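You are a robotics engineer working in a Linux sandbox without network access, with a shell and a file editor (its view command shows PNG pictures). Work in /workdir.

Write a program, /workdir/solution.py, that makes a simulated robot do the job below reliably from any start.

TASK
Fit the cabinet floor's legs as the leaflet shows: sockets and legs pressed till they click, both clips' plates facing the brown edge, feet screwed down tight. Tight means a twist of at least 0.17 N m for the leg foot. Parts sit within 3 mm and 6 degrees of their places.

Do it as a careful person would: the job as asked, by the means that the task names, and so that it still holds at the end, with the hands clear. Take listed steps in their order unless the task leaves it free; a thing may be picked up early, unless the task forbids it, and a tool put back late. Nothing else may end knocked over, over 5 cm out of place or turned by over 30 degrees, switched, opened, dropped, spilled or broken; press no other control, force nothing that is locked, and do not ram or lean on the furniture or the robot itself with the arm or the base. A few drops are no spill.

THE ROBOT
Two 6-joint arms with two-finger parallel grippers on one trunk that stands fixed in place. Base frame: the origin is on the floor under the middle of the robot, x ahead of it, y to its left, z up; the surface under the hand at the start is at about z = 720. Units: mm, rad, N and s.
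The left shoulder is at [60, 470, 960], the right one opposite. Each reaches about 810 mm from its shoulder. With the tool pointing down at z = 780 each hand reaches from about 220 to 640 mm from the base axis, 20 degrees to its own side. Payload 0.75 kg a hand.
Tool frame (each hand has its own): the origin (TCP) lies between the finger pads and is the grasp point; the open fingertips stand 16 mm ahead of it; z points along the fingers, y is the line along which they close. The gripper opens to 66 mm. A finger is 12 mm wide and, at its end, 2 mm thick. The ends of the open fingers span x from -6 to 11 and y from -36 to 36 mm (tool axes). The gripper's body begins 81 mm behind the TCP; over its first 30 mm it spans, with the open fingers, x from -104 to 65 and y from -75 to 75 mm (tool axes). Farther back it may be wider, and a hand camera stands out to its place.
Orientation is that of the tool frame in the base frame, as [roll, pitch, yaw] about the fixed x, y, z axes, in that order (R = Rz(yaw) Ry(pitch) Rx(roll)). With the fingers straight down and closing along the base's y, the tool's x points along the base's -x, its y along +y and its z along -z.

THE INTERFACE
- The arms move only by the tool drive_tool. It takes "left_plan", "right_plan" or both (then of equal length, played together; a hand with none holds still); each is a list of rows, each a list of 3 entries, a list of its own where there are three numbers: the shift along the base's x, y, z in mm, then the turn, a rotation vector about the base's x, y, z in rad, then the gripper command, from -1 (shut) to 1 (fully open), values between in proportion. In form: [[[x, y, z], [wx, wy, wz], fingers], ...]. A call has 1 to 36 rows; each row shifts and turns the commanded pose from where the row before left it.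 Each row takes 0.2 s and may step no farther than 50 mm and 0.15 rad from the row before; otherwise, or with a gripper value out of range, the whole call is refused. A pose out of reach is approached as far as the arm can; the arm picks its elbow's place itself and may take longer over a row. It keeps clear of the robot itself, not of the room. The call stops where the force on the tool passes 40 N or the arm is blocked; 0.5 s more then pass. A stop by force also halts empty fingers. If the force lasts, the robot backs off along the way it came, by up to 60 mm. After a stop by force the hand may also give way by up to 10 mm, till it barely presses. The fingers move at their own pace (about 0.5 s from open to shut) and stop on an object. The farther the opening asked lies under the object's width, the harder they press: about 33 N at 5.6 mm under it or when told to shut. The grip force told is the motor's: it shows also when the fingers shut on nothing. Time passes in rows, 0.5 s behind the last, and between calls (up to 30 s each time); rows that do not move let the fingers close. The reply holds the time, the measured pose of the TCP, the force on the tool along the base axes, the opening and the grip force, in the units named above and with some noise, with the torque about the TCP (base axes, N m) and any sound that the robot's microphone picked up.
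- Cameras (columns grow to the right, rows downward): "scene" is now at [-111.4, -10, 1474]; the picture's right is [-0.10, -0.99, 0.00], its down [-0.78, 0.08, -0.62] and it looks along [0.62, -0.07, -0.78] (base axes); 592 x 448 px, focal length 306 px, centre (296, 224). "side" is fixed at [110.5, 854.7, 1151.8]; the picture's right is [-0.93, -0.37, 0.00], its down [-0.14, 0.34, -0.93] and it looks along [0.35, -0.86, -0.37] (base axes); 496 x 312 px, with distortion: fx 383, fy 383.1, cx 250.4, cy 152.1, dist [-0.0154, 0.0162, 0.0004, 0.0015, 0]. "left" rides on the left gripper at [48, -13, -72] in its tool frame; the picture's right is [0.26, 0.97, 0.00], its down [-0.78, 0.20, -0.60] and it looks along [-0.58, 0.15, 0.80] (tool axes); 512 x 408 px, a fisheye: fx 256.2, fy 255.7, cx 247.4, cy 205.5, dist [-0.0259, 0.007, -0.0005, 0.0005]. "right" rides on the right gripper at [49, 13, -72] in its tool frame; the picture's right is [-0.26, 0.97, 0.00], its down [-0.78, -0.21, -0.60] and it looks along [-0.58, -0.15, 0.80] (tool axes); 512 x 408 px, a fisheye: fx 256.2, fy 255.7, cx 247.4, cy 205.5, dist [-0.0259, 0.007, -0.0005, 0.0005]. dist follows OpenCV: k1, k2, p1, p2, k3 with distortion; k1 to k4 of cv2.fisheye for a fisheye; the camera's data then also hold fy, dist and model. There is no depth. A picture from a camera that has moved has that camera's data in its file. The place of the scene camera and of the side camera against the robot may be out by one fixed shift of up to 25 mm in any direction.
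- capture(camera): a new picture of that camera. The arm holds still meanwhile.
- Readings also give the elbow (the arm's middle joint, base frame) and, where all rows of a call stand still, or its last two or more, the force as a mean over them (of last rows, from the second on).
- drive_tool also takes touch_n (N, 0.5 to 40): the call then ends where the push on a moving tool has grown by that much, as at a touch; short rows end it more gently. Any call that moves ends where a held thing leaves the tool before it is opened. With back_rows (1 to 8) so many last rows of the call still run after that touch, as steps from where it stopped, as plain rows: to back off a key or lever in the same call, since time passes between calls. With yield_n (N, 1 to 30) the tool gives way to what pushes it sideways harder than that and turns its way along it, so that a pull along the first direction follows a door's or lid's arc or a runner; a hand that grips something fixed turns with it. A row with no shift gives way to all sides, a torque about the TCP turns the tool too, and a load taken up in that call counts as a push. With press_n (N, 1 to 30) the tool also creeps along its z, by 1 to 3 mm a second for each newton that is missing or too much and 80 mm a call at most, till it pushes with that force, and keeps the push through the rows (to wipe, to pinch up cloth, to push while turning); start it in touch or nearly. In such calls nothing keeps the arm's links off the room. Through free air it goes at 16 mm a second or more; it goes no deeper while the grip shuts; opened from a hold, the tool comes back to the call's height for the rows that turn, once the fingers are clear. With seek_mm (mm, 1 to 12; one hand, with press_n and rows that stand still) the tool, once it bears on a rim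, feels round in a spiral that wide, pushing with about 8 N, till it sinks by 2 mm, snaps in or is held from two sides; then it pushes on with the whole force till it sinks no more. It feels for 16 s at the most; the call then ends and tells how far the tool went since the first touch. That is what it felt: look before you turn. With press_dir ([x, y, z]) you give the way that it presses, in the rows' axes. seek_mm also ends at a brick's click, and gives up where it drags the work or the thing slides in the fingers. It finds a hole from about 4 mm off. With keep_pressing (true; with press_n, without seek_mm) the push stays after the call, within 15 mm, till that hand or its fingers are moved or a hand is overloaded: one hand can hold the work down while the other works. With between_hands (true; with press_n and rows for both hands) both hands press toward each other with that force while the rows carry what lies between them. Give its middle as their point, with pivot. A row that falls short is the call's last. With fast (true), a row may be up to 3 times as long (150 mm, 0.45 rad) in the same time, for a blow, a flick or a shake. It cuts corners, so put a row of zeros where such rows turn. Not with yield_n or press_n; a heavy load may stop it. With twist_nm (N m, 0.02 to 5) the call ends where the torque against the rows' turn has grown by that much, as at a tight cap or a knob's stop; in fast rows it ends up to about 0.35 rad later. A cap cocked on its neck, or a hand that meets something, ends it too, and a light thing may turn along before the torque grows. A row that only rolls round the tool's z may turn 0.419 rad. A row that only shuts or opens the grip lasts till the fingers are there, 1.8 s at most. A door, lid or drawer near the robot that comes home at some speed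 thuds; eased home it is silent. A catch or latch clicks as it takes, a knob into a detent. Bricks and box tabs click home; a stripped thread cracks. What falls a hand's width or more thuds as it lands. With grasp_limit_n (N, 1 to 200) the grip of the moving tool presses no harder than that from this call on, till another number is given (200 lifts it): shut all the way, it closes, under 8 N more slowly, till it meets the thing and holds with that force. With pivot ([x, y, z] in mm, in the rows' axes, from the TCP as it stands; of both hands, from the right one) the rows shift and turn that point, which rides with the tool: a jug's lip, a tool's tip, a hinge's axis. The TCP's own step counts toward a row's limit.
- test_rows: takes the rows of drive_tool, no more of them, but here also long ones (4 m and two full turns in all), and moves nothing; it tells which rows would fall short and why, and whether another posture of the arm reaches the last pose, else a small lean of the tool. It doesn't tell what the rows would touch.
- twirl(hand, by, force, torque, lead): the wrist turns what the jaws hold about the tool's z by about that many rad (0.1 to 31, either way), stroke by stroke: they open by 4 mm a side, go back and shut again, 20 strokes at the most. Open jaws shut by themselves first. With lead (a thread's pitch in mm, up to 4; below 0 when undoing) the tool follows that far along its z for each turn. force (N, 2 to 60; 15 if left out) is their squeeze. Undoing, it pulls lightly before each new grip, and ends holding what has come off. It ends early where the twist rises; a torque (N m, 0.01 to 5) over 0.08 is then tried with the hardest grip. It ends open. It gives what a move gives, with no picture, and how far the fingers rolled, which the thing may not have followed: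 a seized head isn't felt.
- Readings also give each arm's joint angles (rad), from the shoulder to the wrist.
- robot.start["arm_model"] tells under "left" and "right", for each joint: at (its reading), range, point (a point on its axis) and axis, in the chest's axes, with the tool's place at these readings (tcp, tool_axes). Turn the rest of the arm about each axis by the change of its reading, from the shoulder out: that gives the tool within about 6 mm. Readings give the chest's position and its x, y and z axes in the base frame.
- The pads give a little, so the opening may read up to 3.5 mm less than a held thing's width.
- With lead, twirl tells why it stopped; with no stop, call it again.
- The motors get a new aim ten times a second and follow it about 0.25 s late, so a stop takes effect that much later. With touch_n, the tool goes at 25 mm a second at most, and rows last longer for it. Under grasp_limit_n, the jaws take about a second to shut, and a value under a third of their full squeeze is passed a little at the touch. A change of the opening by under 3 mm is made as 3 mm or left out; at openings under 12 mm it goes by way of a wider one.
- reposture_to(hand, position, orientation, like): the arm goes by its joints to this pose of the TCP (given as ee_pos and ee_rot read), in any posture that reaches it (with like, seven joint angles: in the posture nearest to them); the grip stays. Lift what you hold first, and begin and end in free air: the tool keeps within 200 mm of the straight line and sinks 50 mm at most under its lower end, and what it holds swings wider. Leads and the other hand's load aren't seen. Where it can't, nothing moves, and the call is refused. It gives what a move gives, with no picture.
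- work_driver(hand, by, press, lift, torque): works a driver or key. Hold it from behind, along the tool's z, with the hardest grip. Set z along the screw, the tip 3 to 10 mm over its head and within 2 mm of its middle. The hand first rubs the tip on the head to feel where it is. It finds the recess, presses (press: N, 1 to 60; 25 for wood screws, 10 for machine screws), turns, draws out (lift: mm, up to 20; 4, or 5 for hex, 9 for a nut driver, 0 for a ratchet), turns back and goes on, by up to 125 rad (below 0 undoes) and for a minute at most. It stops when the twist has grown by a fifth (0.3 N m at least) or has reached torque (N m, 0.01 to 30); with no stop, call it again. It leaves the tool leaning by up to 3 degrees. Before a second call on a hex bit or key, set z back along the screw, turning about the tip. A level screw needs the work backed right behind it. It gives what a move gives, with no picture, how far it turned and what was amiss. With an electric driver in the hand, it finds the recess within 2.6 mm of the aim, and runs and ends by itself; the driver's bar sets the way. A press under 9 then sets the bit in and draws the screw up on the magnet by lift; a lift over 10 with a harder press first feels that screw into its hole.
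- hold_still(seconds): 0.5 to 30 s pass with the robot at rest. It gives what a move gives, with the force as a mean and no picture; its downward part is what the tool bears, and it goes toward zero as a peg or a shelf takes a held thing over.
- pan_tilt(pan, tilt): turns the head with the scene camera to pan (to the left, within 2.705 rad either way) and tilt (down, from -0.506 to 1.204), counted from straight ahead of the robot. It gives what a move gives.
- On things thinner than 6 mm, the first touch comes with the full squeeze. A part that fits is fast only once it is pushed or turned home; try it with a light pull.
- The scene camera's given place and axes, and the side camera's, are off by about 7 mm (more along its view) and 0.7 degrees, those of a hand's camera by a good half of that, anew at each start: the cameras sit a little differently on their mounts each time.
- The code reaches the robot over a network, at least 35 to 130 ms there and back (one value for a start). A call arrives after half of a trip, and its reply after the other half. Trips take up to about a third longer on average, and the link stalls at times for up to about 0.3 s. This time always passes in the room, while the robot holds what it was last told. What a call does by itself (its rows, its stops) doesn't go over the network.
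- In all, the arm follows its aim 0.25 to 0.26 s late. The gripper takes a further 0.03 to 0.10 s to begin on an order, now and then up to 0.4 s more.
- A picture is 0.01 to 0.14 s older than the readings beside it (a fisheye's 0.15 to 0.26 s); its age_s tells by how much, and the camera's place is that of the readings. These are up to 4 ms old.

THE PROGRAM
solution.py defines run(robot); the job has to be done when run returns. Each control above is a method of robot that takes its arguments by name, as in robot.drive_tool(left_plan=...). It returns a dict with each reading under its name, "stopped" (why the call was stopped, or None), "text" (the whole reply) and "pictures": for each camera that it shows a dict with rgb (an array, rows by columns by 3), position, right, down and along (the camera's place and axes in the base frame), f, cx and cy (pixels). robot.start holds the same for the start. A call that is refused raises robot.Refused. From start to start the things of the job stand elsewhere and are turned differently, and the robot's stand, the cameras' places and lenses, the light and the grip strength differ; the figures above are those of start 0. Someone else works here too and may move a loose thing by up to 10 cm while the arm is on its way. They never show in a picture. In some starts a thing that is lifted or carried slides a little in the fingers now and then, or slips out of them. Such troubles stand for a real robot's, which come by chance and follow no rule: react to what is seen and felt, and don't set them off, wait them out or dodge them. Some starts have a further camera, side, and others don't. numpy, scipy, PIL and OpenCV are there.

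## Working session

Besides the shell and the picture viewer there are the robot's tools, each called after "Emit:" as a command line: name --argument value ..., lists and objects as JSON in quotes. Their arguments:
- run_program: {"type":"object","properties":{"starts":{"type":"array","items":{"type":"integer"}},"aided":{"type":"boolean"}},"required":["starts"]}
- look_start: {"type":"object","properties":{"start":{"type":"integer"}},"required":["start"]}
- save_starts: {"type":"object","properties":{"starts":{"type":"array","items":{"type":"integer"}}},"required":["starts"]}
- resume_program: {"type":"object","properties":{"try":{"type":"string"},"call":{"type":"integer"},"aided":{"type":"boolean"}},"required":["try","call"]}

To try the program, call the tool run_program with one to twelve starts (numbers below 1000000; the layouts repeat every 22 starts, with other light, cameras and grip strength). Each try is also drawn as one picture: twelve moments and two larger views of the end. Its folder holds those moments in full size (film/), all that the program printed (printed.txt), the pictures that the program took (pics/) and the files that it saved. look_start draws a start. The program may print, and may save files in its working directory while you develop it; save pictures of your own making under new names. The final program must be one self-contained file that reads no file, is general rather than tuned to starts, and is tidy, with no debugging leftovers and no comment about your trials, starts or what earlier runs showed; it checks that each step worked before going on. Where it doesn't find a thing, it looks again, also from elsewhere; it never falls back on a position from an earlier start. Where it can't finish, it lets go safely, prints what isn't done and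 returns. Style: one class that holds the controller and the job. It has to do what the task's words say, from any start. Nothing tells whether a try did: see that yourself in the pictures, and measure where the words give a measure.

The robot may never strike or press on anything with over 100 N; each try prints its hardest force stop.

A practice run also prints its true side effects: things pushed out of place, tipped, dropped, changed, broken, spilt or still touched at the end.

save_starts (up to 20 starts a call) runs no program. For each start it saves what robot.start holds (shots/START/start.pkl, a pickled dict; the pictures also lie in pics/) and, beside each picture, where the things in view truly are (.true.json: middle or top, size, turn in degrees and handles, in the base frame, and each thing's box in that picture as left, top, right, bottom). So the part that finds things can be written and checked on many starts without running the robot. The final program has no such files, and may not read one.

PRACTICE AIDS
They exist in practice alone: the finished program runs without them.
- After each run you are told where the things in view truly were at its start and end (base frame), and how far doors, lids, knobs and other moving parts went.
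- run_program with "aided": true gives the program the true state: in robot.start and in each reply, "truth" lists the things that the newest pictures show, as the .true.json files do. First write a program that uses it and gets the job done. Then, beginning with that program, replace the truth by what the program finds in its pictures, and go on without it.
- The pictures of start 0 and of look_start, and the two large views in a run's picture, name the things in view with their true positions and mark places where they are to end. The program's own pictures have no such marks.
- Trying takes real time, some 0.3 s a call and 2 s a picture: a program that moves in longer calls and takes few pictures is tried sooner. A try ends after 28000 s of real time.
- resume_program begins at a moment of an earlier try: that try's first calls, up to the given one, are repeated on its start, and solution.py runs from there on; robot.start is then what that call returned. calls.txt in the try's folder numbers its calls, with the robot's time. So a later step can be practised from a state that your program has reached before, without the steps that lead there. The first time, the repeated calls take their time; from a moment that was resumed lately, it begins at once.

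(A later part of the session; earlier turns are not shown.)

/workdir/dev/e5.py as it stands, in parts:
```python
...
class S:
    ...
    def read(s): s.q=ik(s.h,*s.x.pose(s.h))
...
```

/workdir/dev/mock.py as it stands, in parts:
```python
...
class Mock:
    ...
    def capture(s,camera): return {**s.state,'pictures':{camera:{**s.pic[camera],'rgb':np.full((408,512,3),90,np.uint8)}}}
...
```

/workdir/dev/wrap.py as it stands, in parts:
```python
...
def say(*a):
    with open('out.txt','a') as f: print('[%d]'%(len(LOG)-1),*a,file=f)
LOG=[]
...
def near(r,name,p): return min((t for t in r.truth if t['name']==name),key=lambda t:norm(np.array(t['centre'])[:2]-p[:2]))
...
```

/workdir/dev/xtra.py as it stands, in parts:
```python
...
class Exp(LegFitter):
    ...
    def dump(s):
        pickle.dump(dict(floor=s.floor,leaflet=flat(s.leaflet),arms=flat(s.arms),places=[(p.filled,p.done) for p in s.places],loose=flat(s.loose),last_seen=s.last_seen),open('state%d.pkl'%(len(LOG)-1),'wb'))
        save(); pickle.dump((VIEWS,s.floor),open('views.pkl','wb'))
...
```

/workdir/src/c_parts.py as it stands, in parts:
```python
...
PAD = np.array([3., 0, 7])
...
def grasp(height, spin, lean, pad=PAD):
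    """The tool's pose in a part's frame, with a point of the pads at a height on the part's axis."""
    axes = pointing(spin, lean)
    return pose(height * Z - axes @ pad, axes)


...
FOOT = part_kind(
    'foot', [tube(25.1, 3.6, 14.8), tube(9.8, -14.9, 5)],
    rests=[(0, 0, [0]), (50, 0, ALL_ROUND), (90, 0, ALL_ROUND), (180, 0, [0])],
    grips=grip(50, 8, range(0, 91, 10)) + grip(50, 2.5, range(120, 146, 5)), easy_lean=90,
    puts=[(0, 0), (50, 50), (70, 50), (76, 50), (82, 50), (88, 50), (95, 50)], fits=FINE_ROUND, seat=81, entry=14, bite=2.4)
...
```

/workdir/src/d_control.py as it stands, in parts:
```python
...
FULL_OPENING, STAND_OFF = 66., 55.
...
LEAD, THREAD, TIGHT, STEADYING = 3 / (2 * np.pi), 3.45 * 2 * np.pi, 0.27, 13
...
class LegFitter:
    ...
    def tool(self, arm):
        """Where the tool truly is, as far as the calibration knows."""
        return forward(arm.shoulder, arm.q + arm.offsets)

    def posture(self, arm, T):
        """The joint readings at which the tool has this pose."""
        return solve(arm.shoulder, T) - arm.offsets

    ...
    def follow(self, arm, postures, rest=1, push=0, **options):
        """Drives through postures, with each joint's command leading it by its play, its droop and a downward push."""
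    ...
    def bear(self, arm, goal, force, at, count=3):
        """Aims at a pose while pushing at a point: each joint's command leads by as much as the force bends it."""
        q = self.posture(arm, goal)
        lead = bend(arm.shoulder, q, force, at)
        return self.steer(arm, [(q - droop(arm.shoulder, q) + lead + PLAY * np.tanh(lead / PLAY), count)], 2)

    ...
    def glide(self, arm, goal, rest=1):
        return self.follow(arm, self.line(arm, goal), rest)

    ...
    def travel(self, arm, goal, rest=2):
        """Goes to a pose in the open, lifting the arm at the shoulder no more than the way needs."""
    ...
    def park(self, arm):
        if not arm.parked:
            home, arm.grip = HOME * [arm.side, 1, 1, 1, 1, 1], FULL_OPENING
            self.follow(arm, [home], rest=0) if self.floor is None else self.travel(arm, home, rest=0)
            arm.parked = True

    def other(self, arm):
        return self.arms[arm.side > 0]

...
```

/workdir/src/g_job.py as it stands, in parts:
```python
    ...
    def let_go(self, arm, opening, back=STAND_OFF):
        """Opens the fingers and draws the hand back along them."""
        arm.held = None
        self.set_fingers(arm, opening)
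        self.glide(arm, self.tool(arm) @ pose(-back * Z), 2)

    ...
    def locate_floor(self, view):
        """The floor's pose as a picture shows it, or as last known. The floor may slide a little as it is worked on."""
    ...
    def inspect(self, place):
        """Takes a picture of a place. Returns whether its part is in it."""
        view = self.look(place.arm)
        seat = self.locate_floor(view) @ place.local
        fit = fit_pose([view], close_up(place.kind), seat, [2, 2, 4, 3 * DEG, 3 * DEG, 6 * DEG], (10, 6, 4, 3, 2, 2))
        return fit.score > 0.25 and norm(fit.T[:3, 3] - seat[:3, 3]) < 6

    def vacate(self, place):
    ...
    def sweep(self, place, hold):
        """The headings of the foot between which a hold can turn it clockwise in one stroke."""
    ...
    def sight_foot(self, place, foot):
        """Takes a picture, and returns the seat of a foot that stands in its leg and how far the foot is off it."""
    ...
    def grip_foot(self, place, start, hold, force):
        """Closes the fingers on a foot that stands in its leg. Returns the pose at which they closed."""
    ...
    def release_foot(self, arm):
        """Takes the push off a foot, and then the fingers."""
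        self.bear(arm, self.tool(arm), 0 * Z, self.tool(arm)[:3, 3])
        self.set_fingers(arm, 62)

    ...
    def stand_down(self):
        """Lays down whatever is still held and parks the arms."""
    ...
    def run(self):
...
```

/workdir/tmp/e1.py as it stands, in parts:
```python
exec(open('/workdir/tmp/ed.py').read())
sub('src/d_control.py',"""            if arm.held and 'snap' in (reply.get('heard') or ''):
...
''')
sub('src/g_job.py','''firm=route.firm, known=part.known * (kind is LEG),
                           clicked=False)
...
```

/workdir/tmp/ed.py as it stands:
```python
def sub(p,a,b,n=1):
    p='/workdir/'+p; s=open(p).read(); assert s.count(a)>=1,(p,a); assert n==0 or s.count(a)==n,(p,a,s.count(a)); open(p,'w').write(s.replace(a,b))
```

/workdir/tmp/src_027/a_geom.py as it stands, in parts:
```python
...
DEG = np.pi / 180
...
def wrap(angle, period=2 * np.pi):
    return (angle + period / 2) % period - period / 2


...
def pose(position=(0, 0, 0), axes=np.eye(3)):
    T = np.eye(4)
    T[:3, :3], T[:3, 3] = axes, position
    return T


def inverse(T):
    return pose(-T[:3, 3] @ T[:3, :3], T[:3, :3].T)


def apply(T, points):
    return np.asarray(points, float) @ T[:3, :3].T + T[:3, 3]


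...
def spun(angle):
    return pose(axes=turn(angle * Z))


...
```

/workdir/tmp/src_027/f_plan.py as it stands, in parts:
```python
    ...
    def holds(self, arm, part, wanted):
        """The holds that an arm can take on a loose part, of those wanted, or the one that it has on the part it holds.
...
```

```bash
cd /workdir && cat src/e_stock.py src/f_plan.py
```

```text
    # ------------------------------------------------------------ keeping track of the loose parts

    def take_stock(self, arm):
        """Takes a picture and brings the list of loose parts up to date with it."""
        view = self.look(arm)
        sheet = apply(self.leaflet.local, corners_of(self.leaflet.solid.low * [1, 1, 0], self.leaflet.solid.high))
        hide(view, apply(self.floor, np.r_[sheet, sheet * [1, 1, 0] + TABLE_LEVEL * Z]))
        for place in self.places:
            if place.filled:
                hide(view, apply(self.floor @ place.local, place.kind.skin[::3] * 1.15))
        maps = colour_maps(view, self.floor, np.median(arm.casts, 0))
        found = find_parts(view, self.floor, maps, {place.kind.name for place in self.places if not place.filled})
        self.loose = [part for part in self.loose if not is_gone(view, self.floor, maps, part)
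                      or any(norm(part.T[:3, 3] - new.T[:3, 3]) < 25 for new in found)]
        for new in found:
            part = min(self.loose, key=lambda old: norm(old.T[:2, 3] - new.T[:2, 3]), default=None)
            if part is None or norm(part.T[:2, 3] - new.T[:2, 3]) > 28:
                part = altered(new)
                self.loose.append(part)
            self.merge(part, new)
            if part.kind is LEG and new.kind is LEG and new.quality > 0.9:
                self.note_open_end(part, bore_evidence(view, new.T) * np.sign(new.T[:3, 2] @ part.T[:3, 2]))
        return view

    def merge(self, part, new):
        """Takes a new sight of a part over if it is the better one, keeping what is known of the way round it lies."""
        T = new.T
        if new.kind is CLIP and T[2, 2] < 0 or new.kind is LEG and T[:3, 2] @ part.T[:3, 2] < 0:
            T = T @ FLIP
        same = (new.kind is part.kind and norm(T[:3, 3] - part.T[:3, 3]) < 15
                and angle_between(T[:3, 2], part.T[:3, 2]) < 42 * DEG)
        if same and new.kind is not CLIP and (part.known or new.kind is not SOCKET):
            T = pose(T[:3, 3], swing(part.T[:3, 2], T[:3, 2]) @ part.T[:3, :3])
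        if new.quality >= part.quality:
            part.kind, part.T, part.quality, part.known = new.kind, T, new.quality, part.known * same

    def note_open_end(self, leg, evidence):
        leg.known += evidence
        if leg.known < 0:
            leg.T, leg.known = leg.T @ FLIP, -leg.known

    def look_at(self, target, distance, headings, leans=(0, -15, 15, 30, 45), along=None):
        """Takes stock from a view of a point, with the hand that is better placed for it."""
        for arm in sorted(self.arms, key=lambda arm: norm(arm.shoulder - target)):
            goal = self.vantage(arm, target, distance, np.array(headings), np.array(leans) * DEG, along)
            if goal is not None:
                self.park(self.other(arm))
                arm.grip = FULL_OPENING
                self.travel(arm, goal)
                return self.take_stock(arm)
        return None

    def examine(self, part, attempt):
        """Looks closely at a part, at a leg along its length, and from another side at each attempt."""
        if part.kind is LEG and abs(part.T[2, 2]) < 0.7:
            headings = heading_of(part.T[:, 2]) + attempt * np.pi + np.array(FINE_ROUND) * DEG
            self.look_at(part.T[:3, 3], 170, headings, (25, 35, 15), part.T[:3, 2])
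        else:
            self.look_at(part.T[:3, 3], 180, (0, 1.2, -1.2)[attempt % 3] + np.array([0, 30, -30, 60, -60, 90, -90]) * DEG)

    def clear_doubts(self):
        """Looks again at whatever was seen only poorly, and forgets it if it doesn't show."""
        for attempt in range(2):
            for part in list(self.loose):
                if part.quality < WELL_SEEN and self.is_loose(part):
                    self.examine(part, attempt)
        self.loose = [part for part in self.loose if part.quality > 0.7]

    def is_loose(self, part):
        return any(part is other for other in self.loose)

    def shortfall(self, kinds=KINDS):
        return sum(max(sum(place.kind is kind and not place.filled for place in self.places)
                       - sum(part.kind is kind for part in self.loose), 0) for kind in kinds)

    def search(self, kinds=KINDS, thorough=False):
        """Looks for missing parts: first where they were last seen, then over the whole table from two sets of views."""
        nearby = [(np.r_[point[:2], FLOOR_Z - 10], heading) for heading in (0, -1.2, 1.2) for point in self.last_seen]
        tours = [[(apply(self.floor, [x, y * side, -20]), heading * side * DEG) for side in (1, -1) for x, y, heading in spots]
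                 for spots in SURVEYS]
        self.last_seen = []
        for tour in [nearby] + tours:
            for target, heading in tour:
                if not thorough and not self.shortfall(kinds):
                    self.clear_doubts()
                    if not self.shortfall(kinds):
                        return
                self.look_at(target, 280, heading + np.array([0, 15, -15, 30, -30, 50, -50]) * DEG)
            if tour:
                self.clear_doubts()
                thorough = False

    # ------------------------------------------------------------ planning

    def effort(self, arm, T, rise):
        """The cost of working at tool poses, from which the hand must also be able to back away and to rise."""
        backed, raised = T @ pose(-STAND_OFF * Z), shifted(T, rise * Z)
        lean, slant = np.arccos(np.clip(-T[..., 2, 2], -1, 1)), np.abs(T[..., 2, 1])
        cost = self.strain(arm, T) + (self.strain(arm, backed) + self.strain(arm, raised)) / 2
        return np.where((lean < 72 * DEG) & (slant < 0.72), cost + (lean / (55 * DEG)) ** 4 + (slant / 0.4) ** 2 + 3 * (slant > 0.55), np.inf)

    def tightness(self, obstacles, poses, width, leeway=0):
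        """The cost of going in along the fingers to each of some tool poses, and the opening to do it with."""
        costs, openings = [], np.minimum(width + np.array([11, 7] if leeway else [18, 11]), FULL_OPENING)
        for opening, surcharge in zip(openings, (0, 1.5 if leeway else 0.5)):
            room = np.min([self.room(obstacles, poses @ pose(-back * Z), opening) for back in (0, 14, 32, STAND_OFF)], 0)
            costs.append(np.where(room > -1.5 - leeway, surcharge + 0.1 * np.maximum(4 - room, 0) ** 2, np.inf))
        return np.min(costs, 0), openings[np.argmin(costs, 0)]

    def holds(self, arm, part, wanted):
        """The holds that an arm can take on a loose part, of those wanted, or the one that it has on the part it holds.

        A part that needs leeway may also be taken with the very tips of the fingers.
        """
        if part is arm.held:
            return Record(T=inverse(part.T)[None], width=[part.width], firm=[part.firm], cost=np.zeros(1), opening=[0])
        grasps, obstacles = part.kind.grasps, self.obstacles(without=part)
        if part.leeway and wanted is True:
            grasps = Record(T=np.r_[grasps.T, grasps.T @ pose(-6.5 * Z)], width=np.tile(grasps.width, 2),
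                            firm=np.r_[grasps.firm, grasps.firm & False], cost=np.r_[grasps.cost, grasps.cost + 2])
        poses = part.T @ grasps.T
        cost, opening = np.where(wanted, grasps.cost + self.effort(arm, poses, 40), np.inf), np.zeros(len(poses))
        for miss in part.misses:
            cost += 3 * ((norm(poses[:, :3, 3] - miss[:3, 3]) < 20) & ((poses * miss)[:, :3, :3].sum((1, 2)) > 2.85))
        for width in set(grasps.width[np.isfinite(cost)]):
            chosen = np.isfinite(cost) & (grasps.width == width)
            surcharge, opening[chosen] = self.tightness(obstacles, poses[chosen], width, part.leeway)
            cost[chosen] += surcharge
        keep = np.isfinite(cost)
        return Record(T=grasps.T[keep], width=grasps.width[keep], firm=grasps.firm[keep], cost=cost[keep], opening=opening[keep])

    def routes(self, arm, part, holds, goals, costs, limit=150):
        """Yields ways to bring a part to a goal, cheapest first. goals and costs have a row a goal and a column a hold."""
        obstacles, costs = self.obstacles(without=part), costs + holds.cost
        order = np.argsort(costs, axis=None)[:min(np.isfinite(costs).sum(), limit)]
        queue = [(costs.flat[k], k, False) for k in order]
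        while queue:
            cost, k, checked = heapq.heappop(queue)
            row, column = np.unravel_index(k, costs.shape)
            if checked:
                yield Record(cost=cost, arm=arm, part=part, grasp=holds.T[column], width=holds.width[column],
                             firm=holds.firm[column], opening=holds.opening[column], goal=goals[row, column], row=row)
                continue
            cost += self.tightness(obstacles, (goals[row, column] @ holds.T[column])[None], holds.width[column])[0][0]
            if np.isfinite(cost):
                heapq.heappush(queue, (cost, k, True))

    def fitting_costs(self, place, grasps, any_spin=False):
        """The poses in which a part fits a place, and the cost of setting it there with each of some grasps."""
        kind = place.kind
        goals = np.array([self.floor @ place.local @ spun(spin * DEG) for spin in (FINE_ROUND if any_spin else kind.fits)])
        goals = np.repeat(goals[:, None], len(grasps), 1)
        return goals, self.effort(place.arm, goals @ grasps, kind.entry + 15)

    def plan_fitting(self, part, place):
        """The best way to take a part straight to its place, or None."""
        middle, any_spin = apply(self.floor, place.local[:3, 3]), part.kind is SOCKET and not part.known
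        if any(other is not part and norm(other.T[:2, 3] - middle[:2]) < 45 for other in self.loose):
            return None
        if part.kind is LEG and part.known < SURE and part.looks >= 2:
            return None
        grasps = part.kind.grasps
        holds = self.holds(place.arm, part, grasps.firm & np.isfinite(self.fitting_costs(place, grasps.T, any_spin)[1].min(0)))
        if not any(holds.firm):
            return None
        goals, costs = self.fitting_costs(place, holds.T, any_spin)
        if any_spin:
            costs = costs + 2 * np.isinf(costs).mean(0) + 0.3 * np.isin(FINE_ROUND, SOCKET.fits, invert=True)[:, None]
        return next(self.routes(place.arm, part, holds, goals, costs), None)

    def plan_put(self, arm, part, place):
        """The best way to lay a part on the floor or the board so that it can then be fitted, or at least lies better; or None."""
        kind, holds = part.kind, self.holds(arm, part, True)
        if not len(holds.T):
            return None
        others = [other.T[:2, 3] for other in self.loose if other is not part]
        others += [apply(self.floor, other.local[:3, 3])[:2] for other in self.places if other.filled]
        spots = apply(self.floor, np.r_[FLOOR_SPOTS, BOARD_SPOTS[BOARD_SPOTS[:, 1] * arm.side > 0]])
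        spots = [spot for spot in spots if all(norm(spot[:2] - other) > 80 for other in others)]
        tilt_now = angle_between((self.tool(arm) @ part.T if part is arm.held else part.T)[:3, 2], Z)
        level = np.array([spun(np.pi / 2 - heading_of(T[:, 1])) for T in holds.T])
        best = None
        for put, rest in kind.puts:
            any_spin = kind is SOCKET and (put > 0 or not part.known)
            onward = kind.grasps.cost + self.fitting_costs(place, kind.grasps.T, any_spin)[1].min(0)
            usable = np.isfinite(onward) & kind.grasps.firm
            bases = np.array([pose(spot) @ spun(heading * DEG) for spot in spots for heading in FINE_ROUND]).reshape(-1, 4, 4)
            lying = bases @ resting(kind.skin, turn(rest * DEG * Y))
            onward = (self.effort(place.arm, lying[:, None] @ kind.grasps.T[usable], 40) + onward[usable]).min(1, initial=np.inf)
            onward = np.minimum(onward, 15 + rest / 20 if rest * DEG < tilt_now - 25 * DEG else np.inf)
            lying, bases, onward = (values[np.isfinite(onward)] for values in (lying, bases, onward))
            spins = [level, level @ spun(np.pi)] if put else [level * 0 + np.eye(4)]
            goals = np.concatenate([(bases @ resting(kind.skin, turn(put * DEG * Y)))[:, None] @ spin for spin in spins])
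            extra = onward + ((put - rest) / 26) ** 2 + (self.floor[2, 3] - bases[:, 2, 3]) / 30
            costs = self.effort(arm, goals @ holds.T, 40) + np.tile(extra, len(spins))[:, None]
            tried = set()
            for route in self.routes(arm, part, holds, goals, costs, 400):
                row = route.row % len(bases)
                if best and route.cost >= best.cost or len(tried) >= 8:
                    break
                if row not in tried and (onward[row] >= 15 or self.could_fit(part, lying[row], not any_spin, place)):
                    best = route
                tried.add(row)
        return best

    def could_fit(self, part, T, known, place):
        """Whether a part could be taken straight to its place if it lay at T."""
        loose, moved = self.loose, loose_part(part.kind, T, 1, known)
        self.loose = [other for other in loose if other is not part]
        route = self.plan_fitting(moved, place)
        self.loose = loose
        return route is not None

    def plan_next(self, place):
        """The best loose part for a place and the way to take it: straight there, or else by way of the floor."""
        parts = [part for part in self.loose if part.kind is place.kind]
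        routes = [route for route in (self.plan_fitting(part, place) for part in parts) if route]
        if not routes or min(route.cost for route in routes) > 9:
            routes += filter(None, (self.plan_put(arm, part, place) for part in parts for arm in self.arms))
        if not routes and not all(part.leeway for part in parts):
            for part in parts:
                part.leeway = 3
            return self.plan_next(place)
        return min(routes, key=lambda route: route.cost, default=None)
```

```bash
cd /workdir && python3 - <<'E'
exec(open('/workdir/tmp/ed.py').read())
sub('src/g_job.py',"""        seat = self.locate_floor(view) @ place.local
        return seat, apply(inverse(seat), foot[:3, 3])
""","""        seat = self.locate_floor(view) @ place.local
        seat[2, 3] = (seat + self.floor @ place.local)[2, 3] / 2
        return seat, apply(inverse(seat), foot[:3, 3])
""")
E
cat > dev/full2.py <<'E'
def twist_test(J,place,way,steps):
    arm=place.arm; J.park(J.other(arm)); holds=[grasp(8,0,lean*DEG,PAD*[lean>0,1,1]) for lean in range(0,46,5)]
    sweeps=[J.sweep(place,hold) for hold in holds]
    choice=np.argmax([first-last-7.5*DEG*k-9*(first-last<30*DEG) for k,(first,last) in enumerate(sweeps)])
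    mid,hold=np.mean(sweeps[choice]),holds[choice]
    foot=J.floor@place.local; arm.grip=FULL_OPENING; start=spun(mid)@hold
    J.travel(arm,foot@start@pose(-35*Z),1); J.glide(arm,foot@start,2)
    seat,offset=J.sight_foot(place,foot); foot=seat@pose(offset*[.6,.6,1])
    axis=J.grip_foot(place,foot@start,hold,25)@inverse(start)
    J.bear(arm,J.tool(arm),-STEADYING*Z,axis[:3,3])
    grip=inverse(axis@spun(mid))@J.tool(arm); s=''
    yaw=lambda:near(J.robot,'leg foot',foot[:3,3])['yaw']
    y0=yaw(); s+=' 0:%+.2f'%LOG[-1][2][arm.name+'_wrist_torque'][2]
    for k in range(steps):
        o=J.follow(arm,[J.posture(arm,axis@spun(mid+way*(k+1)*1.5*DEG)@grip)],rest=3,push=STEADYING); m=o[arm.name+'_wrist_torque'][2]
        s+=' %+d:%+.2f'%(wrap(yaw()-y0,360),m)+(o.get('heard') or '')
        if abs(m)>0.85 or o.get('heard') or o['stopped']: break
    say('TWIST hole',place.hole,'lean',5*choice,'way',way,s)
    J.release_foot(arm); J.let_go(arm,FULL_OPENING,45)
def main(r,J):
    J.run(); r.capture(camera='scene'); say('END'); pickle.dump(LOG,open('logend.pkl','wb'))
    if all(p.done for p in J.places):
        for p in J.places:
            if p.kind is FOOT: twist_test(J,p,-1 if p.hole==0 else 1,18 if p.hole==0 else 12)
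        J.stand_down()
E
dev/mk.sh full2.py && sed -n 1,60p dev/mock.py
```

```text
# kinematic mock: python3 dev/mock.py run state 'code'
import sys,os,pickle
src=open('/workdir/solution.py').read(); os.makedirs('/workdir/tmp/mock',exist_ok=True); os.chdir('/workdir/tmp/mock'); open('out.txt','w').close()
exec(compile(src,'solution.py','exec'))
run_,n=sys.argv[1],int(sys.argv[2])
L=pickle.load(open(f'/workdir/runs/{run_}/log.pkl','rb'))
STATES=[pickle.load(open(f'/workdir/runs/{run_}/state{n}.pkl','rb'))]
class Mock:
    class Refused(Exception): pass
    def __init__(s):
        last=[o for _,_,o in L[:n+1] if 'left_ee_pos' in o][-1]; s.start={**L[0][2],**last,'pictures':{}}; s.state=dict(s.start); s.pic={c:p for _,_,o in L for c,p in (o.get('pictures') or {}).items()}; s.C={}; s.q={}; s.sh={}; s.turned=0; s.width=48.4
        for h in('left','right'):
            s.sh[h]=np.round(np.add(s.start['arm_model'][h]['point'][1],s.start['chest position']))
            q=s.q[h]=solve(s.sh[h],pose(last[h+'_ee_pos'],Rotation.from_euler('xyz',last[h+'_ee_rot']).as_matrix())); s.C[h]=forward(s.sh[h],q-droop(s.sh[h],q))
    def drive_tool(s,twist_nm=None,grasp_limit_n=None,press_n=None,seek_mm=None,press_dir=None,**plans):
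        stop=None
        for k,rows in plans.items():
            h=k[:-5]; assert 1<=len(rows)<=36
            for d,w,g in rows:
                assert norm(d)<=50 and norm(w)<=.15 and -1<=g<=1
                if twist_nm:
                    if s.turned>22.2: stop='torque grew'; s.C[h]=forward(s.sh[h],s.q[h]-droop(s.sh[h],s.q[h])); break
                    s.turned-=w[2]
                s.C[h]=nudged(s.C[h],np.r_[d,w]); c=solve(s.sh[h],s.C[h]); c=c+droop(s.sh[h],s.q[h]); s.q[h]=np.clip(s.q[h],c-PLAY,c+PLAY)
                s.state[h+'_opening']=(g+1)*33 if g>-1 else s.width
            T=forward(s.sh[h],s.q[h]); s.state[h+'_ee_pos']=T[:3,3].tolist(); s.state[h+'_ee_rot']=Rotation.from_matrix(T[:3,:3]).as_euler('xyz').tolist()
        return {**s.state,'stopped':stop,'heard':'snap'}
    def capture(s,camera): return {**s.state,'pictures':{camera:{**s.pic[camera],'rgb':np.full((408,512,3),90,np.uint8)}}}
M=Mock(); r=Proxy(M); J=Exp(r); J.set_up(); P=J.places
exec(open(sys.argv[3]).read() if sys.argv[3].endswith(".py") else sys.argv[3]); print(open('out.txt').read())
```

```bash
cd /workdir && timeout 500 python3 dev/mock.py 028_start72 1004 '
STIFFNESS*=100
r.truth=[dict(name="leg foot",centre=[0,0,0],yaw=0)]
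for p in P:
    if p.kind is FOOT and p.hole in (0,3): twist_test(J,p,-1 if p.hole==0 else 1,3)
' 2>&1 | tail -12 | cut -c1-200
```

```text
[4]   floor 0.00 243 [ 0. -0.  0.] [0. 0. 0.] 
[4]   foot height 0.0 score 0.00 off [0. 0. 0.] true (array([0., 0.]), 0)
[7] TWIST hole 3 lean 40 way 1  0:+0.01 +0:+0.01snap
[15]   floor 0.00 312 [-0.  0.  0.] [0. 0. 0.] 
[15]   foot height 0.0 score 0.00 off [ 0.  0. -0.] true (array([0., 0.]), 0)
[18] TWIST hole 0 lean 0 way -1  0:+0.01 +0:+0.01snap
```

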